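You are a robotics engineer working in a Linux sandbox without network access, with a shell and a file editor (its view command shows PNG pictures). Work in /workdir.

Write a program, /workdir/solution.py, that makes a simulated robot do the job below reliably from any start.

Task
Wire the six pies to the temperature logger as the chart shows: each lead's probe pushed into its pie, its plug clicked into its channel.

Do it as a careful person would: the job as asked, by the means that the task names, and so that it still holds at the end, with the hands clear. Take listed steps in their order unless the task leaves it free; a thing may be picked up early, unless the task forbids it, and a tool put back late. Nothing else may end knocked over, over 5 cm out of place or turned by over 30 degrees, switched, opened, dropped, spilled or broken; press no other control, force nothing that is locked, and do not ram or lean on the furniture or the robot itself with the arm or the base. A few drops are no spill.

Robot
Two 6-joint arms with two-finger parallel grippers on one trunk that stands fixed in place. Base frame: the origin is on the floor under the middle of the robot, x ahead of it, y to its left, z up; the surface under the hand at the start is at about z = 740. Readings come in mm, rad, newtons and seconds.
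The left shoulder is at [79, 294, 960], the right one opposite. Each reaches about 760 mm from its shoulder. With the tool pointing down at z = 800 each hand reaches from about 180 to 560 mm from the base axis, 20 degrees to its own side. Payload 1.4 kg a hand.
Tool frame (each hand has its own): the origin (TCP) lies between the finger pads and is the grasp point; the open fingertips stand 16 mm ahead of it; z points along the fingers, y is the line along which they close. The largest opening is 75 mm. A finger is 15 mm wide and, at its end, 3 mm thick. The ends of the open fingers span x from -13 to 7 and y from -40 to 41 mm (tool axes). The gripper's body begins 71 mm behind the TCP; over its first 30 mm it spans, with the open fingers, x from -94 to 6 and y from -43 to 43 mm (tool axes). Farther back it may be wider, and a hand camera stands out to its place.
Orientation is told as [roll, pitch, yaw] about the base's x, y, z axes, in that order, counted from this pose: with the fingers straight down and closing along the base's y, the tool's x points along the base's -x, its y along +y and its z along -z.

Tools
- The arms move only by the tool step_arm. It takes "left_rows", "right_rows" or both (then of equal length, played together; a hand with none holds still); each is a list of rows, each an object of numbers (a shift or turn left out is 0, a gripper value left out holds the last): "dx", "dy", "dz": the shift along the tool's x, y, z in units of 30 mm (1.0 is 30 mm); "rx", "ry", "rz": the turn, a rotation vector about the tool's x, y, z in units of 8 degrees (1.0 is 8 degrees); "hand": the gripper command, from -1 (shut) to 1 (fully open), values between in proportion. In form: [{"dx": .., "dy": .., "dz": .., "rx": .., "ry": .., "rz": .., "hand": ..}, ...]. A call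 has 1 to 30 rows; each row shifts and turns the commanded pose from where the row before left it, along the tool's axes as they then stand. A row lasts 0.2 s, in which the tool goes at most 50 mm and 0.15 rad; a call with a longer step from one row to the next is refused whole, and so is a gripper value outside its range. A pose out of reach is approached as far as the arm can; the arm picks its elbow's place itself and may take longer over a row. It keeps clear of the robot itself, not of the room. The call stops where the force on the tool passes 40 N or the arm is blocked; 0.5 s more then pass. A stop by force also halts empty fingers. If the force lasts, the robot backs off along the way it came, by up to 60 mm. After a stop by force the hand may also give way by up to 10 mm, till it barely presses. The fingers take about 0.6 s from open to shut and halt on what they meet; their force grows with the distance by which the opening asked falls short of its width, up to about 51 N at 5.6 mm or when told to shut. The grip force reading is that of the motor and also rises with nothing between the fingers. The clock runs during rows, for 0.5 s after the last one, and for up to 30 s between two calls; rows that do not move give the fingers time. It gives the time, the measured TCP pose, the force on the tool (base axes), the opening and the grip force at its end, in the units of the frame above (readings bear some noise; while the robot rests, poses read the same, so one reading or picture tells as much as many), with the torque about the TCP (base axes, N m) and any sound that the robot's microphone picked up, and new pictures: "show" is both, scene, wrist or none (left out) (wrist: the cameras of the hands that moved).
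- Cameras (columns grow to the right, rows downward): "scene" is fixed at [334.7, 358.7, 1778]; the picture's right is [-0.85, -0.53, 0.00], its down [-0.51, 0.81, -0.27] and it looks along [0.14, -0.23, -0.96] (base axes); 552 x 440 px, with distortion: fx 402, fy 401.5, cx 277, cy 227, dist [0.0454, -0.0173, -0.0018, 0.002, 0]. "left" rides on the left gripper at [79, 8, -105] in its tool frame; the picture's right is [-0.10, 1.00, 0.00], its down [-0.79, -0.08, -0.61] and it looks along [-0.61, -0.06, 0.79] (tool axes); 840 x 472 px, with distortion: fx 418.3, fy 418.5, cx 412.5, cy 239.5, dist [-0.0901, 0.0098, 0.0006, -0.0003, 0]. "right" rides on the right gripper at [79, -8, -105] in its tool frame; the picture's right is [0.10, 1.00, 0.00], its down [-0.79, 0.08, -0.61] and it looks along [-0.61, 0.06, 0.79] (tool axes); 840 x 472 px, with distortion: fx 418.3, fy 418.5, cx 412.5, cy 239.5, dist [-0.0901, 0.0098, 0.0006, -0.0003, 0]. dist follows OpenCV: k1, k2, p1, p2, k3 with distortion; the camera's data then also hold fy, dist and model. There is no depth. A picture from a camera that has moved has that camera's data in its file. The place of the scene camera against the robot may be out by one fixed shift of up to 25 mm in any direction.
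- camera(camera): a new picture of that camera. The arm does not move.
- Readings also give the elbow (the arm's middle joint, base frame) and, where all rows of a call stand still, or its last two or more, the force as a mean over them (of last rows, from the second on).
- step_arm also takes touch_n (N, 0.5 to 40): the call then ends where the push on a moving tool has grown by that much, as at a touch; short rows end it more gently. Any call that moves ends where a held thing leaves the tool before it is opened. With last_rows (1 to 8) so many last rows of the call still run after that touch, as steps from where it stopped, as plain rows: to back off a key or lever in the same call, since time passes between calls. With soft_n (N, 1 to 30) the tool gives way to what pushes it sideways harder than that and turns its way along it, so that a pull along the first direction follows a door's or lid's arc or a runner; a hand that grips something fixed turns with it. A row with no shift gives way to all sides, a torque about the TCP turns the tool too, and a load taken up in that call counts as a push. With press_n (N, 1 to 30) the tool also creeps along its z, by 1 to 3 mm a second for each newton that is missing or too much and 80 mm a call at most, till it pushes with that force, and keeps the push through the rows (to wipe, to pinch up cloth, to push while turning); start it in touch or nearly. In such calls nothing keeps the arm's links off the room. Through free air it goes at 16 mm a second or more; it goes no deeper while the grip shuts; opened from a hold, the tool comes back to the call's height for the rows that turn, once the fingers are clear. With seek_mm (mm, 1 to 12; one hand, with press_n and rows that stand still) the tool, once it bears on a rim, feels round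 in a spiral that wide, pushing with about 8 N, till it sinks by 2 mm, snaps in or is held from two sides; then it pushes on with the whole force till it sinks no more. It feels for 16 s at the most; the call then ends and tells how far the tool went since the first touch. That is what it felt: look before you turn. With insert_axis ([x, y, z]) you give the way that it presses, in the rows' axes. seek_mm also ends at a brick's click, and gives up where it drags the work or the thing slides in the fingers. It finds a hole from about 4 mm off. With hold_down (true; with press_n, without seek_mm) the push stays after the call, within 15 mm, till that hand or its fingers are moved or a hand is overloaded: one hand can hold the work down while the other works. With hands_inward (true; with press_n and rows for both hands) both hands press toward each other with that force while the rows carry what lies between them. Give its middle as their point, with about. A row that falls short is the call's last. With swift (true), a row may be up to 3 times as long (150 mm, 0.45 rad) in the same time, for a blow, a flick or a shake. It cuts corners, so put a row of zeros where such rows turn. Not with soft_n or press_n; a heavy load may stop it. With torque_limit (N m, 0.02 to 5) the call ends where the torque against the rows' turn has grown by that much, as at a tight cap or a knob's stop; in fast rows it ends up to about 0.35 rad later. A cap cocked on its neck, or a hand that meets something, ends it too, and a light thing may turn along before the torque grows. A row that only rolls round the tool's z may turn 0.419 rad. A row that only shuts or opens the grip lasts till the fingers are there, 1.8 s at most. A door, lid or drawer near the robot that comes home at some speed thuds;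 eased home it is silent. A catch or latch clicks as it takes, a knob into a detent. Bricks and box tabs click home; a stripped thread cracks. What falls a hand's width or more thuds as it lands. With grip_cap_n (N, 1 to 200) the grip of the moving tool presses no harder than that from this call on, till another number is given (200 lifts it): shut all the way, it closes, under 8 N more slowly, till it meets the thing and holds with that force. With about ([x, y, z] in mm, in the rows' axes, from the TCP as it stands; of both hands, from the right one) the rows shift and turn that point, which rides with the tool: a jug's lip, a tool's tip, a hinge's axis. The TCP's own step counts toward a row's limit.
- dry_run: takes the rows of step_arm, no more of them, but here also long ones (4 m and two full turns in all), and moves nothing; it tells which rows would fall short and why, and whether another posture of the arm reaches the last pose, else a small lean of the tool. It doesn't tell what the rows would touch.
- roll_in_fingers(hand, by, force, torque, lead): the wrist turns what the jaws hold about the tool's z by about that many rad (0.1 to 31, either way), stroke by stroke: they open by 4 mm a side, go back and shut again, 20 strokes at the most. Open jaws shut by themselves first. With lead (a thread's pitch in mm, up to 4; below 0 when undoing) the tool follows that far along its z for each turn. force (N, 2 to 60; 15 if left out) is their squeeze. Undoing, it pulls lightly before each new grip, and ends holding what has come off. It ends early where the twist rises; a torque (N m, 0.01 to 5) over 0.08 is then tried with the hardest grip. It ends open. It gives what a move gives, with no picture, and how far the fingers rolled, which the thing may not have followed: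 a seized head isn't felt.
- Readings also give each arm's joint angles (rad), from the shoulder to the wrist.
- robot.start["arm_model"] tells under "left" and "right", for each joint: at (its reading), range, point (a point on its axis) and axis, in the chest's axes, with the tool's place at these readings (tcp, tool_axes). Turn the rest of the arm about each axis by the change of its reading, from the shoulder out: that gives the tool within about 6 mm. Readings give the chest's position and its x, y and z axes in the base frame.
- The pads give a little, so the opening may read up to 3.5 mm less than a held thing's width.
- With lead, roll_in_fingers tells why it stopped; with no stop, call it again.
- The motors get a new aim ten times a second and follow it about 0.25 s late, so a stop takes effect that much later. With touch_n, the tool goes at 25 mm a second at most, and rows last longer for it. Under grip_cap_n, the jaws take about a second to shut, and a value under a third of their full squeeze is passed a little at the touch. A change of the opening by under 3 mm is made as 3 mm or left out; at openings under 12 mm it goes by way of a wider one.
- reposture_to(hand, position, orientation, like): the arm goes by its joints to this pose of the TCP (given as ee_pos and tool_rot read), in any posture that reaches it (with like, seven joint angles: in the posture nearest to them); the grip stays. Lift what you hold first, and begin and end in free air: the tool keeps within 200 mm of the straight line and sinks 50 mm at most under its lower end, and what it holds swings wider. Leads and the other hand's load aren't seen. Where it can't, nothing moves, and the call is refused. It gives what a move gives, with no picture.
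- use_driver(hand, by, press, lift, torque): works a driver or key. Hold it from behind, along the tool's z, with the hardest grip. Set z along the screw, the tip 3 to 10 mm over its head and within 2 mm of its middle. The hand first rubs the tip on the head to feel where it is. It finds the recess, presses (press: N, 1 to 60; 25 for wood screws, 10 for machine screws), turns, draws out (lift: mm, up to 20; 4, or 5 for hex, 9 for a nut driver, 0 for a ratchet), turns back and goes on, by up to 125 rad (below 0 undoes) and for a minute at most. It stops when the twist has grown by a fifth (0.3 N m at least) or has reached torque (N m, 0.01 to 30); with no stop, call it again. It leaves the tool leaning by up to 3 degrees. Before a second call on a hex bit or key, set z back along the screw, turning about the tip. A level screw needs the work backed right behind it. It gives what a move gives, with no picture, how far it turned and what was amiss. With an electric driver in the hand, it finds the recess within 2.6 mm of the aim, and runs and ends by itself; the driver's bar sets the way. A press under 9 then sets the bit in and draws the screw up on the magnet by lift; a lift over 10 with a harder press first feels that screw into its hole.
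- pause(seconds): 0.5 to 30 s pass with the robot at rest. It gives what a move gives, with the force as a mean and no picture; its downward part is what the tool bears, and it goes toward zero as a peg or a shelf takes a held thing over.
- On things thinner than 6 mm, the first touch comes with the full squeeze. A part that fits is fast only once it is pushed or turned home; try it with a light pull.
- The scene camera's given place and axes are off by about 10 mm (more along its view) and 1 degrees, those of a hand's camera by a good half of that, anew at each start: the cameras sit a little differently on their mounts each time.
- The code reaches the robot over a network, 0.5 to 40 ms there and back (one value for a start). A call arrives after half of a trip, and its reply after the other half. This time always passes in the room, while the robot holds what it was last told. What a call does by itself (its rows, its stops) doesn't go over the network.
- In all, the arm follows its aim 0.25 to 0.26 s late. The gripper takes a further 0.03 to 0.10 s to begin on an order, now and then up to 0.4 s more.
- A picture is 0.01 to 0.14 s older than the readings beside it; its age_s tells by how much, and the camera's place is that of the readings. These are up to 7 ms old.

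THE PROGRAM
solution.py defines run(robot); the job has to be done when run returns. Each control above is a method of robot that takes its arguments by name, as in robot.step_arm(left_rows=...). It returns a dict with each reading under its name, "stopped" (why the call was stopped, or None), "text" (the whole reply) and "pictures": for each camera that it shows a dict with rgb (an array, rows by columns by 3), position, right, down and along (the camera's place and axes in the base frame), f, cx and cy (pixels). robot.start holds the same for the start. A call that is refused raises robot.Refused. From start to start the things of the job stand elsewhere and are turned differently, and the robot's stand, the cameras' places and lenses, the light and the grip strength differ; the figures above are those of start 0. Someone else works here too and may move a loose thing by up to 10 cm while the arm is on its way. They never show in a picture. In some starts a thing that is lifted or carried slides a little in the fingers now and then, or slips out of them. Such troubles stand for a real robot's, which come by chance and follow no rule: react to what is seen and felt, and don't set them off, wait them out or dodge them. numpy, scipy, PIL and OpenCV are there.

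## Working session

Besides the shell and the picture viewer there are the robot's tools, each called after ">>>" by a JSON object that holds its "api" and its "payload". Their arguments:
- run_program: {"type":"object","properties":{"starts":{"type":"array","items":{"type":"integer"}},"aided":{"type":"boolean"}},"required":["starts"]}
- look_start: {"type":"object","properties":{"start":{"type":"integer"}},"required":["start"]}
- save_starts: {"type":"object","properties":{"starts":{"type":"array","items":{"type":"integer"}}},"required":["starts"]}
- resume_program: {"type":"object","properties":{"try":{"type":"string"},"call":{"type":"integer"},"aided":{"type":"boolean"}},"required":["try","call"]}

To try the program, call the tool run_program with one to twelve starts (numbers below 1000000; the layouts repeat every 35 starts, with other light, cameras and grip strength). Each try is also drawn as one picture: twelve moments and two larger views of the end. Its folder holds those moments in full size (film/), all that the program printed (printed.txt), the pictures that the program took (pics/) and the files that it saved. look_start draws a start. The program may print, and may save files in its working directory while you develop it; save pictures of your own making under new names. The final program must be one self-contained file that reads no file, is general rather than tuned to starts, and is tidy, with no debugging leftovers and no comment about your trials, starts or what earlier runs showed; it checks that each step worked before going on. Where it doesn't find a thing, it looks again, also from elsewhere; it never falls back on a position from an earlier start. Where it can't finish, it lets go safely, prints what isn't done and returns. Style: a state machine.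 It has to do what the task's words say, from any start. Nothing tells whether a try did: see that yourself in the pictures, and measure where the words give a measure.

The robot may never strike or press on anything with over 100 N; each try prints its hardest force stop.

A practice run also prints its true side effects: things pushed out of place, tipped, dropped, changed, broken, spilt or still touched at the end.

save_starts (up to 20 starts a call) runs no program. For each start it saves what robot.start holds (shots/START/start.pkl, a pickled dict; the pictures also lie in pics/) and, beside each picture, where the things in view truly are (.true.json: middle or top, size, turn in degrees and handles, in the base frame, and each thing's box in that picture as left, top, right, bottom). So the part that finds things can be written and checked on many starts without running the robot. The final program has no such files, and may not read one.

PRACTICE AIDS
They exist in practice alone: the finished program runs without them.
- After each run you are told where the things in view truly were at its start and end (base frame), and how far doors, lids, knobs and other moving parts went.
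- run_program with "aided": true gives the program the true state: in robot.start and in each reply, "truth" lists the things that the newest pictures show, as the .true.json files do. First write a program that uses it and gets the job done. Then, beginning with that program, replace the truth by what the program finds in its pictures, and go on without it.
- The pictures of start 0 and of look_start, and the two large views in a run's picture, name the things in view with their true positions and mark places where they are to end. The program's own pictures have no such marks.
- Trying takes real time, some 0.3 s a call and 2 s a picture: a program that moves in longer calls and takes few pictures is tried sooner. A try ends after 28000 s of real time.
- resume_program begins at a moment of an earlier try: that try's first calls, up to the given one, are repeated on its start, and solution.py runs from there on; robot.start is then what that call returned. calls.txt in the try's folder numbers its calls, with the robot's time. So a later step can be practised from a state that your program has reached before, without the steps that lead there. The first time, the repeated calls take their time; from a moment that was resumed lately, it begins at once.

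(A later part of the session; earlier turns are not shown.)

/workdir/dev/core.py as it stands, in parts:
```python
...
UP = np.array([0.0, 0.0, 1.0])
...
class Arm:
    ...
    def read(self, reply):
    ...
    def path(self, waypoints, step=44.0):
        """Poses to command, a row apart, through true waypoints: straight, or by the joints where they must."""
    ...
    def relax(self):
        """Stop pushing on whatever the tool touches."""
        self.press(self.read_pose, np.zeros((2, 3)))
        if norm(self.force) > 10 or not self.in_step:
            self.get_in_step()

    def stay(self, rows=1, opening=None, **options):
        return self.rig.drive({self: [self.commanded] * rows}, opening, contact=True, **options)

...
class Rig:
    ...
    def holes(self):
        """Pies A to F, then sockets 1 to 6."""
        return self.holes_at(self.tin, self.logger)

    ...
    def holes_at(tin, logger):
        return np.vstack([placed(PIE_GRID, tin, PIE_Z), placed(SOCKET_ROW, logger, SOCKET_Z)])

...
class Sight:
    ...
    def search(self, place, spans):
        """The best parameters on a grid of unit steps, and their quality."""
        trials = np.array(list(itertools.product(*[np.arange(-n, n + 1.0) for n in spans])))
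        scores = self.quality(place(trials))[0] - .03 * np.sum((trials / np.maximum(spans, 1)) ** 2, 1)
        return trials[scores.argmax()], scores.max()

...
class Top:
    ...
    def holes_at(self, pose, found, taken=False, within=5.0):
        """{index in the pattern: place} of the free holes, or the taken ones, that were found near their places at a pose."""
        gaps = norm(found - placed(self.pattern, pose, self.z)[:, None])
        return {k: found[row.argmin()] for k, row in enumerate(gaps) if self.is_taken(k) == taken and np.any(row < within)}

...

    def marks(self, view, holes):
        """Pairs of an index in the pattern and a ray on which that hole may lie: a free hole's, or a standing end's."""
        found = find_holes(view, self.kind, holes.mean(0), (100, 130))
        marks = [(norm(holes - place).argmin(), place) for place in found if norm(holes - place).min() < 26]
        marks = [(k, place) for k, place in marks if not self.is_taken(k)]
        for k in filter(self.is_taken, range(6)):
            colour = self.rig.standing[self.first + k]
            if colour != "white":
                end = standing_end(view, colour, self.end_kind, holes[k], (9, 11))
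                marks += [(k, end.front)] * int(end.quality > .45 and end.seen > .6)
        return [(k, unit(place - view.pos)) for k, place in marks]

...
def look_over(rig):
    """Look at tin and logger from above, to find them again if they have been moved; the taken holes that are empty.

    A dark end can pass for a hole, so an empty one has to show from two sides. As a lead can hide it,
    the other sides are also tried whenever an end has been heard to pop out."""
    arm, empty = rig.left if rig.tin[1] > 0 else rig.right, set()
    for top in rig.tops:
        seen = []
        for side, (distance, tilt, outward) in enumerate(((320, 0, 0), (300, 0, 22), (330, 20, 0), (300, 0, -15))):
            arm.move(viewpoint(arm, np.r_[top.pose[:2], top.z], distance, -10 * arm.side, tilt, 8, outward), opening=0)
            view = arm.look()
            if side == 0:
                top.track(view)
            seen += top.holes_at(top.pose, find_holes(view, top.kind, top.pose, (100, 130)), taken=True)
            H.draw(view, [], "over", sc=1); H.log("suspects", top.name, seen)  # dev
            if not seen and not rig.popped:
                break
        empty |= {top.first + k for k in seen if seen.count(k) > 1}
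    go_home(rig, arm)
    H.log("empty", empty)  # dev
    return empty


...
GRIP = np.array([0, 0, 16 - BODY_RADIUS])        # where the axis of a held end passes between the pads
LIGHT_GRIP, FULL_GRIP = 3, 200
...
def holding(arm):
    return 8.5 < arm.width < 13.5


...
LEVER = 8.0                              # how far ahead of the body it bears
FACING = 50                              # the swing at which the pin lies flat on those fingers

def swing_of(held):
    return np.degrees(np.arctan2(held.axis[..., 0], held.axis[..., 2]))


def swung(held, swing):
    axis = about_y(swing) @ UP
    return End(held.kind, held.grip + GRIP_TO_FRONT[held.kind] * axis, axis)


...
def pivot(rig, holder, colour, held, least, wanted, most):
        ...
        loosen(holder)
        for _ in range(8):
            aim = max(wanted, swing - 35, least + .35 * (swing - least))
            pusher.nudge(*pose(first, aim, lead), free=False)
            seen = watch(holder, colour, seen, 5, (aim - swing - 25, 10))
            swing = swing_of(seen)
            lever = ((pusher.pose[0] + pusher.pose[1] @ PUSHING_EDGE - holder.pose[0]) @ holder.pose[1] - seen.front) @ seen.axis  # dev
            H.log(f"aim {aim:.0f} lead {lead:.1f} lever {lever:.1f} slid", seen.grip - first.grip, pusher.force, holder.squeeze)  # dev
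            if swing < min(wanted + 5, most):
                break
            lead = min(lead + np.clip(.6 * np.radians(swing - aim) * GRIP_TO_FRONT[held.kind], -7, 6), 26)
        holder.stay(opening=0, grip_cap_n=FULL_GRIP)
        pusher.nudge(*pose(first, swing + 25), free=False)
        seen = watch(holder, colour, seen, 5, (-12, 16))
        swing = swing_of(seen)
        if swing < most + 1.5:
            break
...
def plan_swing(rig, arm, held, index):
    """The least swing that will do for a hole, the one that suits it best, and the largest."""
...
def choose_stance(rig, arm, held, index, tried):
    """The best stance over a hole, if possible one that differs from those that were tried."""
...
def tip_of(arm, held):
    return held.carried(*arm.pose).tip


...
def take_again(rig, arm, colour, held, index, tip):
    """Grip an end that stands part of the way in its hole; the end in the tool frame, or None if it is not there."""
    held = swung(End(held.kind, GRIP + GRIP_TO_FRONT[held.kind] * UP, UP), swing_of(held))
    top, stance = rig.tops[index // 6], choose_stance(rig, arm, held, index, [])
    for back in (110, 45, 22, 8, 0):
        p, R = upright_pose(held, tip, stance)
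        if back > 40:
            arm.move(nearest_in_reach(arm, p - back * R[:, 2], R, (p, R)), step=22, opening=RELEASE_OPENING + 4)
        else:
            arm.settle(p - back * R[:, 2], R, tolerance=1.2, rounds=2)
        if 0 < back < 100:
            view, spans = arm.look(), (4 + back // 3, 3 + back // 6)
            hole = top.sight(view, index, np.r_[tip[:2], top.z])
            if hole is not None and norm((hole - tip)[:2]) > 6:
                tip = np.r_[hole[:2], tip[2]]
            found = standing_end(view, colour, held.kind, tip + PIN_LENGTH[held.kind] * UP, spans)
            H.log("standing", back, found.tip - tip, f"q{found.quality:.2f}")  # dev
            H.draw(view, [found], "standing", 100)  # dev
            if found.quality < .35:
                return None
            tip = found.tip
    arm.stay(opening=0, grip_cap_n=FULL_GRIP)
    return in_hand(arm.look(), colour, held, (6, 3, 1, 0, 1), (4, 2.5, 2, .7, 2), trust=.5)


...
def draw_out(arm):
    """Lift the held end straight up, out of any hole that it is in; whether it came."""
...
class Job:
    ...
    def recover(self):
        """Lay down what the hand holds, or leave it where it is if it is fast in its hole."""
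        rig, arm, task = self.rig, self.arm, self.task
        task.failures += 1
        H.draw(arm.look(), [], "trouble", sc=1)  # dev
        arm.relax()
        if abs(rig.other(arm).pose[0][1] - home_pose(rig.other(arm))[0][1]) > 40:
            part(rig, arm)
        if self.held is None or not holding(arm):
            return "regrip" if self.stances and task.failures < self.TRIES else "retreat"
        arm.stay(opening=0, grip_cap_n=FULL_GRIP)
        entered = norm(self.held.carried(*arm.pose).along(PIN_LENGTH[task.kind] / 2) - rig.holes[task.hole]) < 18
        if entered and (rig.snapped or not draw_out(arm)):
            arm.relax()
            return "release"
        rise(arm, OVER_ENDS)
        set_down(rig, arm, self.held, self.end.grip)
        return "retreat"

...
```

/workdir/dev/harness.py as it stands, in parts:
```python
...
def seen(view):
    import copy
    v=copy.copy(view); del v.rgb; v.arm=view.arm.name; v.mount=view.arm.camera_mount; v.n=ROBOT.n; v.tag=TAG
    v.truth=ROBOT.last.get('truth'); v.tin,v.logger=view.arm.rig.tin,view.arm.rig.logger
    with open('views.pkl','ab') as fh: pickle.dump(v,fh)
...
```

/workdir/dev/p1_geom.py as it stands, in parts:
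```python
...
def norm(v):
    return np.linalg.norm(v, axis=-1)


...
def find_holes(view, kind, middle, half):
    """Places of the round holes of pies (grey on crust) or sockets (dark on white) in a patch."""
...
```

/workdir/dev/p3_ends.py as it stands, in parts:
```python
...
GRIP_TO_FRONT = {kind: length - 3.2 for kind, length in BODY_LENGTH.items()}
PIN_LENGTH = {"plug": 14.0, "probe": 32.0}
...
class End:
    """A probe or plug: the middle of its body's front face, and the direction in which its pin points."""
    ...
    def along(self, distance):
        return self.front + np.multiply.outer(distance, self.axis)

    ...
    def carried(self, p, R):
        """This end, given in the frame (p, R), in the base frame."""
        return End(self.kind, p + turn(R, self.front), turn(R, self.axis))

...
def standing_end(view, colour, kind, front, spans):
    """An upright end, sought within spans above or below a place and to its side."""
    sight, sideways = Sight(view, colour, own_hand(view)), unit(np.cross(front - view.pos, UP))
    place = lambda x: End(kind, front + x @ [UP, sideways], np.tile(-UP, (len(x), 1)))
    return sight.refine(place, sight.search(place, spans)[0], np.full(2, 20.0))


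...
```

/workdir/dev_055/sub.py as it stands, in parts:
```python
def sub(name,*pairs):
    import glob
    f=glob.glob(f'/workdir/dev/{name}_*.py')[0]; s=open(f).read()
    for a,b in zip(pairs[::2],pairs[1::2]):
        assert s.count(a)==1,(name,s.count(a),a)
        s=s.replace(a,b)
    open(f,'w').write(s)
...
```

```bash
cd /workdir; cat > dev/t91.py <<'EOF'
import sys,re,glob,numpy as np
rows=[]
for d in sorted(sum((glob.glob(f'runs/{r}_*') for r in sys.argv[1:]),[])):
    try: L=open(d+'/log.txt').read().split('\n')
    except OSError: continue
    cur=None
    for l in L:
        m=re.search(r'STATE (\w+)',l)
        if m: tag=m.group(1)
        m=re.search(r'swings (\[.*\]) (\S+) (\S+) (\S+)',l)
        if m: cur=dict(run=d[5:],tag=tag,mer=m.group(1),plan=[float(x) for x in m.groups()[1:]],watch=[],hand=[],touch=0,press=[],stance=[],snap=None); rows.append(cur)
        if cur is None: continue
        m=re.search(r'watch .* swing (\S+)',l)
        if m: cur['watch'].append(float(m.group(1)))
        m=re.search(r'in hand .* swing (\S+)',l)
        if m and not tag.endswith('lift'): cur['hand'].append(float(m.group(1)))
        if '] touch' in l: cur['touch']+=1
        m=re.search(r'stance (\[.*\]) merit (\S+)',l)
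        if m: cur['stance'].append(m.group(1)+m.group(2))
        m=re.search(r'press (\S+) depth (\S+).*(True|False)',l)
        if m and m.group(3)=='True' and cur['snap'] is None: cur['snap']=m.group(1)
d=np.array([r['hand'][1]-r['plan'][1] for r in rows if len(r['hand'])>1]); print(len(d),np.percentile(d,[0,1,5,25,50,75,95,99,100]).round(1))
for r in rows:
    if r['plan'][1]>43 or max(r['hand']+[0])>52: print(r['run'],int(r['run'][9:])%35,r['tag'][:-6],np.round(r['plan']).tolist(),r['watch'],r['hand'][:3],'T',r['touch'],r['stance'][:2],r['snap'])
EOF
python3 dev/t91.py 048 049 050 054 055 059 060 062 | cut -c1-220
```

```text
709 [-13.5  -7.8  -3.    0.5   3.1   5.6   8.3  10.3  12.4]
054_start525 0 black_plug [45.0, 51.0, 59.0] [67.5, 57.4, 50.0, 51.4] [53.0, 53.6, 54.0] T 2 ['[50.3  0. ]0.66'] 12
054_start525 0 white_plug [36.0, 45.0, 59.0] [81.1, 64.3, 49.7, 50.2] [52.1, 53.4, 53.7] T 2 ['[35.3  0. ]0.92'] 16
054_start531 6 black_plug [57.0, 58.0, 59.0] [73.4, 64.0, 51.9, 52.7] [55.0, 55.5, 56.8] T 2 ['[41.9 -2.5]-0.44'] 16
054_start531 6 white_plug [45.0, 51.0, 59.0] [89.4, 68.6, 53.9, 53.8] [55.9, 56.5, 57.4] T 2 ['[67.1  0. ]0.47'] 20
054_start531 6 purple_plug [36.0, 45.0, 59.0] [90.2, 58.1, 46.0, 46.8] [49.7, 50.1, 50.4] T 2 ['[31.8  0. ]1.00'] 20
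054_start532 7 black_plug [39.0, 48.0, 59.0] [89.7, 72.0, 54.9, 51.3, 46.7] [48.6, 48.9, 50.1] T 16 ['[64.  0.]0.90', '[14.  0.]0.85'] None
054_start532 7 black_plug [39.0, 48.0, 59.0] [82.9, 62.4, 50.8, 49.6] [51.6, 53.0, 52.4] T 3 ['[44.  0.]1.00'] 20
054_start538 13 green_probe [21.0, 31.0, 59.0] [90.6, 59.9, 39.4, 34.7, 35.5] [36.2, 36.9, 40.1] T 22 ['[-61.2   0. ]0.90', '[-81.2   0. ]0.80'] None
055_start595 0 black_plug [45.0, 51.0, 59.0] [72.9, 64.9, 50.7, 50.4] [51.2, 53.1, 53.2] T 2 ['[50.1  0. ]0.93'] 20
055_start595 0 white_plug [36.0, 45.0, 59.0] [78.8, 68.6, 50.9, 48.3, 48.9] [51.2, 52.2, 52.4] T 7 ['[35.1  0. ]0.94'] 16
055_start601 6 black_plug [57.0, 58.0, 59.0] [71.3, 70.1, 61.5, 54.1, 55.1] [56.6, 58.3, 55.4] T 2 ['[42.  -2.5]-0.64'] 20
055_start601 6 white_plug [45.0, 51.0, 59.0] [79.5, 74.8, 63.5, 45.2, 45.4] [49.3, 51.0, 48.3] T 2 ['[37.2  0. ]1.00'] 20
055_start601 6 purple_plug [36.0, 45.0, 59.0] [90.7, 71.7, 50.3, 49.7, 50.3] [52.7, 53.2, 54.6] T 2 ['[31.9  0. ]1.00'] 20
055_start602 7 black_plug [39.0, 47.0, 56.0] [87.7, 75.7, 57.4, 52.1, 50.0, 50.4] [51.0, 51.8, 51.5] T 2 ['[64.1  0. ]0.90'] 20
059_start640 10 black_plug [45.0, 50.0, 56.0] [89.2, 66.2, 42.9, 44.9] [47.2, 43.1, 48.4] T 2 ['[45.6  0. ]1.00'] 12
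059_start640 10 white_plug [36.0, 45.0, 59.0] [73.2, 56.4, 45.1, 44.8] [44.7, 47.5, 44.3] T 2 ['[40.8  0. ]1.00'] 16
060_start642 12 black_plug [42.0, 50.0, 59.0] [95.6, 78.3, 61.7, 53.5, 54.1] [56.4, 54.6, 57.7] T 2 ['[36.  0.]0.34'] 20
060_start660 30 blue_plug [36.0, 45.0, 56.0] [79.9, 64.3, 42.4, 44.0] [45.0, 46.5, 45.5] T 2 ['[-4.  0.]0.63'] 12
060_start664 34 black_plug [42.0, 50.0, 59.0] [79.7, 63.8, 47.9, 47.4] [49.4, 51.4, 51.1] T 2 ['[54.1  0. ]0.95'] 12
062_start665 0 black_plug [48.0, 53.0, 59.0] [75.3, 56.6, 57.7] [59.1, 59.7, 60.1] T 8 ['[40.2  0. ]-0.06'] None
062_start671 6 black_plug [57.0, 58.0, 59.0] [80.0, 74.2, 58.5, 59.1] [60.3, 60.5, 61.6] T 2 ['[41.7  0. ]-0.02'] 12
062_start671 6 white_plug [45.0, 51.0, 59.0] [83.1, 78.2, 54.8, 55.2] [56.1, 57.4, 52.0] T 2 ['[66.9  0. ]0.43'] 16
062_start671 6 purple_plug [36.0, 45.0, 59.0] [90.3, 67.8, 47.0, 46.3] [49.1, 51.1, 51.6] T 2 ['[31.6  0. ]1.00'] 16
062_start675 10 black_plug [45.0, 50.0, 56.0] [79.5, 58.7, 46.7, 44.1] [46.2, 48.4, 48.2] T 2 ['[45.5 -2.5]0.38'] 16
062_start675 10 white_plug [36.0, 45.0, 59.0] [74.7, 64.5, 48.8, 45.9] [48.9, 51.2, 49.8] T 2 ['[40.8  0. ]1.00'] 20
```

```bash
cd /workdir; cp -r dev dev_062; cat dev/sub.py; cat tmp/stub_resume.py; cat tmp/stub_full.py; cat dev/build.py; sed -n 80,120p dev/harness.py; ls runs/062_start665/ck | sort -n | head -40 | tr '\n' ' '
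```

```text
def sub(name,*pairs):
    import glob
    f=glob.glob(f'/workdir/dev/{name}_*.py')[0]; s=open(f).read()
    for a,b in zip(pairs[::2],pairs[1::2]):
        assert s.count(a)==1,(name,s.count(a),a)
        s=s.replace(a,b)
    open(f,'w').write(s)
def fn(name,func,new):
    """replace a whole top-level function or method"""
    import glob,re
    f=glob.glob(f'/workdir/dev/{name}_*.py')[0]; s=open(f).read()
    m=re.search(r'^( *)def '+func+r'\(',s,re.M); ind=m.group(1)
    e=re.search(r'\n\n+(?= {0,%d}[^ \n])'%len(ind),s[m.start():])
    end=m.start()+e.start() if e else len(s.rstrip('\n'))
    open(f,'w').write(s[:m.start()]+new.strip('\n')+s[end:])
import sys,os,glob,re; sys.path.insert(0,'/workdir/dev')
from core import *
import harness as H
RUN,TAG='05[45]','*_enter'
H.STOP=lambda job: job.state in ('choose',) or sum(t.failures for t in job.tasks)>=F0+2
def run(robot):
    global F0
    st=re.search(r'start(\d+)',os.getcwd())[1]
    best=min(glob.glob(f'/workdir/runs/{RUN}_start{st}/ck/{TAG}.pkl'),key=lambda f:abs(H.pickle.load(open(f,'rb')).rig.robot.t-robot.start['t']))
    job=H.upgrade(H.load(best.split('runs/')[1],robot)); F0=sum(t.failures for t in job.tasks)
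    job.run()
import sys; sys.path.insert(0,'/workdir/dev')
from core import *
import harness as H
H.STOP=lambda job: job.state=='choose' and (sum(t.failures for t in job.tasks)>=5 or H.ROBOT.t>1300)
import glob,sys
src=''.join(open(f).read() for f in sorted(glob.glob('/workdir/dev/p[0-9]*.py')))
open('/workdir/dev/core.py','w').write(src)
clean=''.join(l for l in src.splitlines(True) if not l.rstrip().endswith('# dev'))
open('/workdir/dev/clean.py','w').write(clean)
compile(clean,'clean','exec')
if 'final' in sys.argv: open('/workdir/solution.py','w').write(clean)
    if job.state!='survey':
        os.makedirs('ck',exist_ok=True); pickle.dump(job,open(f'ck/{ROBOT.n}_{TAG}.pkl','wb'))
    if STOP and STOP(job): job.state='finish'

def upgrade(job):
    job.rig.popped=getattr(job.rig,"popped",False)
    if isinstance(job.rig.standing,set): job.rig.standing={t.hole:t.colour for t in job.tasks if t.hole in job.rig.standing}
    for top in job.rig.tops:
        top.end_kind='probe' if top.name=='tin' else 'plug'
        if not hasattr(top,'pushes'): top.first_place,top.pushes=top.pose[:2].copy(),0
    return job
66_plan.pkl 70_choose.pkl 71_black_probe_seek.pkl 75_black_probe_approach.pkl 78_black_probe_pick.pkl 86_black_probe_lift.pkl 88_black_probe_swing.pkl 102_black_probe_hover.pkl 105_black_probe_enter.pkl 130_black_probe_push.pkl 139_black_probe_release.pkl 148_black_plug_seek.pkl 148_choose.pkl 152_black_plug_approach.pkl 155_black_plug_pick.pkl 163_black_plug_lift.pkl 165_black_plug_swing.pkl 177_black_plug_hover.pkl 180_black_plug_enter.pkl 231_black_plug_push.pkl 282_black_plug_recover.pkl 315_black_plug_retreat.pkl 326_black_plug_seek.pkl 326_choose.pkl 330_black_plug_approach.pkl 333_black_plug_pick.pkl 343_black_plug_lift.pkl 345_black_plug_swing.pkl 357_black_plug_hover.pkl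 360_black_plug_enter.pkl 381_black_plug_push.pkl 394_black_plug_release.pkl 403_choose.pkl 403_white_probe_seek.pkl 407_white_probe_approach.pkl 410_white_probe_pick.pkl 418_white_probe_lift.pkl 420_white_probe_swing.pkl 434_white_probe_hover.pkl 437_white_probe_enter.pkl 
```

```bash
cd /workdir; cat > tmp/e.py <<'EOF'
import sys; sys.path.insert(0,'/workdir/dev')
from sub import *
sub('p4','''    def marks(self, view, holes):''','''    def standing_at(self, view, k, hole):
        """The end in a taken hole, or None unless a view shows it clearly."""
        colour = self.rig.standing[self.first + k]
        if colour == "white":
            return None
        end = standing_end(view, colour, self.end_kind, hole, (9, 11))
        return end if end.quality > .45 and end.seen > .6 else None

    def marks(self, view, holes):''',
'''        for k in filter(self.is_taken, range(6)):
            colour = self.rig.standing[self.first + k]
            if colour != "white":
                end = standing_end(view, colour, self.end_kind, holes[k], (9, 11))
                marks += [(k, end.front)] * int(end.quality > .45 and end.seen > .6)
''','''        ends = {k: self.standing_at(view, k, holes[k]) for k in filter(self.is_taken, range(6))}
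        marks += [(k, end.front) for k, end in ends.items() if end]
''',
'''    A dark end can pass for a hole, so an empty one has to show from two sides. As a lead can hide it,
''','''    A dark end can pass for a hole, so an empty one has to show from several sides. As a lead can hide it,
''',
'''            seen += top.holes_at(top.pose, find_holes(view, top.kind, top.pose, (100, 130)), taken=True)
''','''            suspects = top.holes_at(top.pose, find_holes(view, top.kind, top.pose, (100, 130)), taken=True)
            seen += [k for k in suspects if not top.standing_at(view, k, rig.holes[top.first + k])]
''',
'''if seen.count(k) > 1}''','''if seen.count(k) >= (2 if rig.popped else 3)}''')
sub('p6','''            if swing < min(wanted + 5, most):''','''            if swing < min(wanted + 5, most, max(wanted, FLAT)):''',
'''FACING = 50 ''','''FLAT = 53                                # beyond this swing the hand's camera comes close to the pies
FACING = 50 ''')
sub('p7','''    held = swung(End(held.kind, GRIP + GRIP_TO_FRONT[held.kind] * UP, UP), swing_of(held))
    top, stance = rig.tops[index // 6], choose_stance(rig, arm, held, index, [])
''','''    held = End(held.kind, GRIP + GRIP_TO_FRONT[held.kind] * UP, UP)
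    held = swung(held, plan_swing(rig, arm, held, index)[1])
    top, stance = rig.tops[index // 6], choose_stance(rig, arm, held, index, [])
    tip = np.r_[tip[:2], max(tip[2], top.z - PIN_LENGTH[held.kind])]
''')
sub('p8','''        """Lay down what the hand holds, or leave it where it is if it is fast in its hole."""''',
'''        """Lay down what the hand holds. An end that sticks in its hole is gripped anew, unless it is home."""''',
'''        if self.held is None or not holding(arm):
            return "regrip" if self.stances and task.failures < self.TRIES else "retreat"
        arm.stay(opening=0, grip_cap_n=FULL_GRIP)
        entered = norm(self.held.carried(*arm.pose).along(PIN_LENGTH[task.kind] / 2) - rig.holes[task.hole]) < 18
        if entered and (rig.snapped or not draw_out(arm)):
            arm.relax()
            return "release"
''','''        again = self.stances and task.failures < self.TRIES
        if self.held is None or not holding(arm):
            return "regrip" if again else "retreat"
        arm.stay(opening=0, grip_cap_n=FULL_GRIP)
        from_hole = tip_of(arm, self.held) - rig.holes[task.hole]
        if norm(from_hole[:2]) < 18 and from_hole[2] < 8 and (rig.snapped or not draw_out(arm)):
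            arm.relax()
            return "regrip" if again and not rig.snapped else "release"
''')
EOF
python3 tmp/e.py && python3 dev/build.py && grep -n "class End" -A45 dev/p3_ends.py | head -70
sed -i "s/^RUN,TAG=.*/RUN,TAG='062','*_recover'/" tmp/stub_resume.py; cp tmp/stub_resume.py solution.py; grep -n "27[3-7]\.[0-9]" runs/062_start665/calls.txt | head
```

```text
56:class End:
57-    """A probe or plug: the middle of its body's front face, and the direction in which its pin points."""
58-
59-    seeming = 0.0        # if it is held: how far from its place it seems to be in the hand's pictures
60-    pitchedness = 0.0    # if it lies with its rear up: by how much that fits its picture better than lying level
61-
62-    def __init__(self, kind, front, axis):
63-        self.kind, self.front, self.axis = kind, front, axis
64-
65-    def along(self, distance):
66-        return self.front + np.multiply.outer(distance, self.axis)
67-
68-    @property
69-    def tip(self):
70-        return self.along(PIN_LENGTH[self.kind])
71-
72-    @property
73-    def middle(self):
74-        return self.along(-BODY_LENGTH[self.kind] / 2)
75-
76-    @property
77-    def grip(self):
78-        return self.along(-GRIP_TO_FRONT[self.kind])
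79-
80-    @property
81-    def raised(self):
82-        """How much higher its middle is than when it lies level, if it rests on the table with its rear up."""
83-        sine, half = -self.axis[..., 2], BODY_LENGTH[self.kind] / 2
84-        cosine = np.sqrt(1 - sine ** 2)
85-        on_tip = (half + PIN_LENGTH[self.kind]) * sine + PIN_RADIUS[self.kind] * cosine
86-        return np.maximum(half * sine + BODY_RADIUS * cosine, on_tip) - BODY_RADIUS
87-
88-    @property
89-    def lifted(self):
90-        """The same for the place where it is gripped."""
91-        return self.grip[2] - self.middle[2] + self.raised
92-
93-    @property
94-    def hangs(self):
95-        return self.lifted > 15
96-
97-    def carried(self, p, R):
98-        """This end, given in the frame (p, R), in the base frame."""
99-        return End(self.kind, p + turn(R, self.front), turn(R, self.axis))
100-
101-    def strip(self, view, along, across):
279:279 273.1 s step_arm
280:280 273.9 s reposture_to
281:281 275.1 s step_arm
282:282 275.9 s step_arm
283:283 275.9 s camera
284:284 276.9 s step_arm
285:285 277.6 s step_arm
1322:1322 1273.0 s step_arm
1323:1323 1273.0 s camera
```

>>> {"api": "resume_program", "payload": {"try": "062_start665", "call": 282, "aided": true}}

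```text
start 665: the program ran to its end; ended at 313 s after 44 calls; force stops 2, the hardest at 40 N; side effects: none; picture: runs/063_start665/film.png
truly, at the start (base frame, mm): red lead middle [533.0, 528.0, 743.0]; red probe middle [404.0, 489.0, 746.0], turned -65.0 degrees; red plug middle [426.0, 457.0, 746.0], turned -65.0 degrees; blue lead middle [609.0, 324.0, 743.0]; blue probe middle [493.0, 390.0, 746.0], turned -112.0 degrees; blue plug middle [485.0, 353.0, 746.0], turned -112.0 degrees; green lead middle [584.0, 234.0, 743.0]; green probe middle [461.0, 289.0, 746.0], turned -106.0 degrees; green plug middle [457.0, 250.0, 746.0], turned -106.0 degrees; black lead middle [498.0, -160.0, 743.0]; black probe middle [372.0, -112.0, 746.0], turned -103.0 degrees; black plug middle [370.0, -150.0, 746.0], turned -103.0 degrees; white lead middle [580.0, -225.0, 743.0]; white probe middle [446.0, -222.0, 746.0], turned -83.0 degrees; white plug middle [456.0, -260.0, 746.0], turned -83.0 degrees; purple lead middle [537.0, -385.0, 743.0]
truly, at the end (base frame, mm): red lead middle [533.0, 528.0, 743.0]; red probe middle [404.0, 489.0, 746.0], turned -65.0 degrees; red plug middle [426.0, 457.0, 746.0], turned -65.0 degrees; blue lead middle [609.0, 324.0, 743.0]; blue probe middle [493.0, 390.0, 746.0], turned -112.0 degrees; blue plug middle [485.0, 353.0, 746.0], turned -112.0 degrees; green lead middle [583.0, 234.0, 743.0]; green probe middle [461.0, 289.0, 746.0], turned -106.0 degrees; green plug middle [456.0, 251.0, 746.0], turned -106.0 degrees; black lead middle [517.0, 169.0, 830.0]; black probe middle [468.0, 78.0, 798.0], turned -30.0 degrees; black plug middle [567.0, 126.0, 807.0], turned -8.0 degrees; white lead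 middle [580.0, -225.0, 743.0]; white probe middle [446.0, -222.0, 746.0], turned -83.0 degrees; white plug middle [456.0, -260.0, 746.0], turned -83.0 degrees; purple lead middle [537.0, -385.0, 743.0]
not done: the white probe, the white plug, the purple plug, the purple probe, the green plug, the green probe, the blue probe, the blue plug, the red probe, the red plug
```

```bash
cd /workdir; cut -c1-170 runs/063_start665/log.txt | head -50; sed -n 1,262p dev/p1_geom.py
```

```text
[282 276] STATE black_plug_recover cpu1 [568.0, 127.0, 811.0] 3
[286 279] nudge right asked 12.0 left [ 1.5  0.4 11.3] F [-1.7 -1.9 -5.4]
[288 280] in step right [ 0.6 -3.8  0.1]
[288 280] STATE black_plug_regrip cpu1
[294 287] swings [-2.0, -2.0, -2.0, -2.0, -2.0, -2.0, -2.0, -2.0, 0.3, 1.0, 0.9, 0.5, 0.1] 45 51.3 59
[294 287] stance [50.2  0. ] merit 0.95
[298 289] marks 1 [0, 2, 3, 1] [0, 2, 3] [-8.5 -4.1 -0.2  1.8] merit 9.6
[298 289] standing 45 [-0.2  0.1  4. ] q0.81
[299 291] nudge right asked 16.5 left [0.7 0.1 0.3] F [-1.8 -1.8 -0.4]
[300 291] marks 1 [0, 2, 3] [0, 2, 3] [-0.3 -0.9  0.4  1.5] merit 11.5
[300 291] standing 22 [ 0.1 -0.1  0.1] q0.84
[301 292] nudge right asked 14.2 left [-0.9  0.6  0.3] F [-1.9 -2.1  0.7]
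[302 292] marks 1 [0, 2, 3, 1] [0, 2, 3] [-0.4 -1.   0.   1.5] merit 11.5
[302 292] standing 8 [ 0.2 -0.1 -0.3] q0.84
[303 293] nudge right asked 8.0 left [-0.6  0.1 -0.1] F [-2.1 -1.6  0.3]
[305 294] in hand [1.6 0.2 9.6] swing 50.3 skew 0.2 farther -0.1 q0.70 gain0.09 seen0.80 w10.5 needle nan
[305 294] STATE black_plug_push cpu2
[307 296] press 12 depth 16.1 [-0.6 -3.9 -4.7] [-3.4 -3.3 12.6] 3 None False
[309 297] press 16 depth 21.6 [ -1.8  -4.4 -10.9] [-3.6 -1.8 16.2] 3 None True
[311 298] press 20 depth 24.3 [ -2.9  -5.4 -13.6] [-4.9 -4.3 23.3] 3 None True
[313 300] press 8.0 depth 18.8 [-0.2 -1.8 -7.8] [-6.9 -5.1 10.4] 3 None True
[315 301] press 4 depth 16.4 [ 0.9 -1.6 -5.7] [0.2 0.1 5.3] 3 None True
[316 302] STATE black_plug_release cpu2
[325 310] STATE choose cpu2 [567.0, 126.0, 807.0] 1
import contextlib
import copy
import itertools

import cv2
import numpy as np
from scipy.optimize import least_squares
from scipy.spatial.transform import Rotation
import harness as H  # dev

# Lengths are in mm, in the base frame unless said otherwise.
TABLE_Z = 740.0
PIE_Z = 791.6                    # height of the pies' holes
SOCKET_Z = PIE_Z + 3.4           # height of the logger's top
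PIE_PITCH, SOCKET_PITCH = 82.0, 36.0
PIE_GRID = PIE_PITCH * np.array([[x, y, 0] for x in (.5, -.5) for y in (1, 0, -1)])   # A..F
SOCKET_ROW = SOCKET_PITCH * np.array([[0, 2.5 - i, 0] for i in range(6)])             # 1..6
FINGERTIP = np.array([6.0, 1.5, 15.5])   # corner seen by the hand's camera, y beyond half the opening
FULL_OPENING = 75.0
UP = np.array([0.0, 0.0, 1.0])
FINGERS_DOWN = np.diag([-1.0, 1.0, -1.0])


# ---------------------------------------------------------------- geometry

def unit(v):
    v = np.asarray(v, float)
    return v / np.maximum(np.linalg.norm(v, axis=-1, keepdims=True), 1e-9)


def norm(v):
    return np.linalg.norm(v, axis=-1)


def rot(w):
    """Rotation matrices of rotation vectors."""
    w = np.asarray(w, float)
    return Rotation.from_rotvec(w.reshape(-1, 3)).as_matrix().reshape(w.shape + (3,))


def rotvec(R):
    return Rotation.from_matrix(R.reshape(-1, 3, 3)).as_rotvec().reshape(R.shape[:-1])


def turn(R, v):
    return (R @ np.asarray(v, float)[..., None])[..., 0]


def inverse(R):
    return np.swapaxes(R, -1, -2)


def orthonormal(columns):
    u, _, v = np.linalg.svd(np.array(columns, float).T)
    return u @ v


def about_z(degrees):
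    return rot(np.multiply.outer(np.radians(degrees), UP))


def about_y(degrees):
    return rot(np.multiply.outer(np.radians(degrees), [0, 1, 0]))


def bearing(R):
    """The compass direction of a hand."""
    return heading(np.cross(R[:, 1], UP))


def leaning(yaw, tilt):
    """Tool axes with the fingers leaning from straight down toward the compass direction yaw."""
    return about_z(yaw) @ about_y(-np.asarray(tilt)) @ FINGERS_DOWN


def heading(v):
    return np.degrees(np.arctan2(v[..., 1], v[..., 0]))


def angle_between(a, b):
    return np.degrees(np.arccos(np.clip(np.sum(unit(a) * unit(b), -1), -1, 1)))


def placed(points, pose, z):
    """Points of a thing that stands at pose = (x, y, yaw) at height z."""
    return points @ about_z(pose[2]).T + [pose[0], pose[1], z]


def plane_grid(x0, x1, y0, y1, z, step):
    x, y = np.meshgrid(np.arange(x0, x1, step), np.arange(y0, y1, step), indexing="ij")
    return np.stack([x, y, np.full(x.shape, float(z))], -1)


# ---------------------------------------------------------------- arm model

class Kinematics:
    """The nominal arm; every method works on stacks of postures."""

    def __init__(self, model, chest):
        self.used = [i for i, axis in enumerate(model["axis"]) if np.any(axis)]
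        self.at = np.array(model["at"])[self.used]
        self.low, self.high = np.array(model["range"])[self.used].T
        self.points = np.array(model["point"])[self.used] + chest
        self.axes = unit(np.array(model["axis"])[self.used])
        self.tcp = np.array(model["tcp"]) + chest
        self.tool = orthonormal(model["tool_axes"])

    def forward(self, q):
        """TCP, tool axes, and a point on and the direction of each joint's axis."""
        q = np.asarray(q, float)
        turns = rot((q - self.at)[..., None] * self.axes)
        R = np.broadcast_to(np.eye(3), q.shape[:-1] + (3, 3))
        t = np.zeros(q.shape[:-1] + (3,))
        points, axes = [], []
        for k in range(6):
            points.append(R @ self.points[k] + t)
            axes.append(R @ self.axes[k])
            R = R @ turns[..., k, :, :]
            t = points[-1] - R @ self.points[k]
        return R @ self.tcp + t, R @ self.tool, np.stack(points, -2), np.stack(axes, -2)

    def solve(self, p, R, start=None):
        """Joint angles for poses, and their distance (rad) from the limits: below 0 if out of reach."""
        shape = np.broadcast_shapes(np.shape(p)[:-1], np.shape(R)[:-2])
        q = np.broadcast_to(self.at if start is None else start, shape + (6,)).copy()
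        weight = np.array([1, 1, 1, 200, 200, 200.0])
        for _ in range(30):
            now_p, now_R, points, axes = self.forward(q)
            error = np.concatenate([p - now_p, rotvec(R @ inverse(now_R))], -1) * weight
            if norm(error).max() < .03:
                break
            Jt = np.concatenate([np.cross(axes, now_p[..., None, :] - points), axes], -1) * weight
            step = np.linalg.solve(Jt @ inverse(Jt) + 30 * np.eye(6), Jt @ error[..., None])[..., 0]
            step /= np.maximum(1, np.abs(step).max(-1, keepdims=True) / .4)
            q = np.clip(q + step, self.low, self.high)
        room = np.minimum(q - self.low, self.high - q)
        room[..., 2] = np.minimum(room[..., 2], .5 * (q[..., 2] - .3))     # a stretched elbow is a limit too
        return q, np.where(norm(error) < 1, room.min(-1), -.01 * norm(error))


class Posture:
    """What the error model needs to know of joint angles q, last moved in the given directions."""

    MIDDLE = np.array([.5, .5, 1.3, 1.1, 1.57, 0])

    def __init__(self, kin, q, direction):
        p, R, self.points, self.axes = kin.forward(q)
        P, A = self.points, self.axes
        masses = [(1.0, (P[..., 1, :] + P[..., 2, :]) / 2), (.9, (P[..., 2, :] + P[..., 3, :]) / 2),
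                  (.4, P[..., 4, :]), (.4, P[..., 5, :]), (.7, p + R @ [-40, 0, -90])]
        torque = np.zeros(np.shape(q))
        for link, (mass, centre) in enumerate(masses):
            moment = np.cross(centre[..., None, :] - P, -9.81e-3 * mass * UP)
            torque += np.sum(moment * A, -1) * (np.arange(6) <= link + 1)
        d = q - self.MIDDLE
        self.terms = np.stack([np.ones_like(d), d, np.sin(2 * d), np.cos(2 * d), torque,
                               np.tanh(torque / .1), direction + 0 * d], -2)
        along = np.stack([np.broadcast_to([1.0, 0, 0], p.shape), A[..., 0, :], unit(P[..., 2, :] - P[..., 1, :]),
                          A[..., 4, :], A[..., 3, :], A[..., 4, :]], -2)
        self.across = np.stack([along, np.cross(A, along)], -3)


class Errors:
    """How the true arm and its camera differ from their readings; a vector with a prior.

    It holds the camera's mount, a shift of the arm's base, each joint's angle error as a sum
    of the terms of Posture, and the skew of each joint's axis. Angles are in degrees."""

    MEAN = np.concatenate([np.zeros(9), np.zeros(24), [0, 0, .3, .3, 0, 0], [0, .05, 0, .1, .05, .05],
                           [-.11, -.04, 0, -.03, -.08, -.02], np.zeros(12)])
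    SPREAD = np.concatenate([[7, 7, 9, .9, .9, .9, 1.5, 1.5, 1.5], [2] * 6, [.9] * 6, [.3] * 12,
                             [.01, .2, .3, .6, .5, .3], [.01, .1, .1, .2, .25, .4], [.04] * 6, [.4] * 12])
    OFFSETS = slice(9, 15)           # the constant parts of the joints' angle errors

    def __init__(self, values):
        self.values = values

    def correct(self, posture, p, R):
        """True pose of something on the hand that is read at (p, R)."""
        x = self.values
        angle = np.sum(posture.terms * x[9:51].reshape(7, 6), -2)
        skew = np.sum(posture.across * x[51:].reshape(2, 6, 1), -3)
        turns = rot(np.radians(posture.axes * angle[..., None] + skew))
        for k in range(5, -1, -1):
            pivot = posture.points[..., k, :]
            p, R = pivot + turn(turns[..., k, :, :], p - pivot), turns[..., k, :, :] @ R
        return p + x[6:9], R

    def mounted(self, p, R):
        """Pose of the camera that is said to be at (p, R), as it really sits on its mount."""
        return p + R @ self.values[:3], R @ rot(np.radians(self.values[3:6]))


# ---------------------------------------------------------------- pictures

class View:
    """A picture with its camera's lens and pose (pos, and R with the columns right, down, along)."""

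    def __init__(self, picture):
        self.rgb = picture["rgb"]
        self.focal = np.array([picture["f"], picture.get("fy", picture["f"])])
        self.centre = np.array([picture["cx"], picture["cy"]])
        self.dist = np.array(picture.get("dist", np.zeros(5)), float)
        self.pos = np.array(picture["position"], float)
        self.R = orthonormal([picture["right"], picture["down"], picture["along"]])

    def pixels(self, local):
        z = np.maximum(local[..., 2], 1e-3)
        x, y = local[..., 0] / z, local[..., 1] / z
        r2 = np.minimum(x * x + y * y, 2.5)
        k1, k2, p1, p2, k3 = self.dist
        gain = 1 + r2 * (k1 + r2 * (k2 + r2 * k3))
        return np.stack([x * gain + 2 * p1 * x * y + p2 * (r2 + 2 * x * x),
                         y * gain + p1 * (r2 + 2 * y * y) + 2 * p2 * x * y], -1) * self.focal + self.centre

    def project(self, points):
        return self.pixels((np.asarray(points, float) - self.pos) @ self.R)

    def inside(self, uv, border=1):
        size = np.array(self.rgb.shape[1::-1])
        return np.all((uv >= border) & (uv <= size - 1 - border), -1)

    def rays(self, uv):
        K = np.array([[self.focal[0], 0, self.centre[0]], [0, self.focal[1], self.centre[1]], [0, 0, 1]])
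        xy = cv2.undistortPoints(np.array(uv, float).reshape(-1, 1, 2), K, self.dist).reshape(-1, 2)
        return unit(np.c_[xy, np.ones(len(xy))] @ self.R.T).reshape(np.shape(uv)[:-1] + (3,))

    def on_plane(self, uv, z):
        rays = self.rays(uv)
        return self.pos + rays * ((z - self.pos[2]) / rays[..., 2])[..., None]

    def sample(self, points, image=None):
        """The picture's values at a 2-D array of points, and which of them are in view."""
        uv = self.project(points).astype(np.float32)
        image = self.rgb if image is None else image
        return cv2.remap(image, uv[..., 0], uv[..., 1], cv2.INTER_LINEAR), self.inside(uv)


def silhouette(view, parts):
    """Where a picture shows convex parts, given by their corners."""
    mask = np.zeros(view.rgb.shape[:2], np.uint8)
    for corners in parts:
        if np.min((corners - view.pos) @ view.R[:, 2]) > 5:
            cv2.fillConvexPoly(mask, cv2.convexHull(np.int32(np.round(view.project(corners)))), 1)
    return mask


def box_corners(low, high):
    return np.array(list(itertools.product(*zip(low, high))), float)


def box_distance(points, low, high):
    """Distance of points from a box; below 0 inside it."""
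    outside = np.maximum(low - points, points - high)
    return norm(np.maximum(outside, 0)) + np.minimum(outside.max(-1), 0)


def ring_kernel(inner, outer):
    n = int(outer) + 1
    radius = np.hypot(*np.mgrid[-n:n + 1, -n:n + 1])
    return ((radius >= inner) & (radius <= outer)).astype(np.uint8)
```

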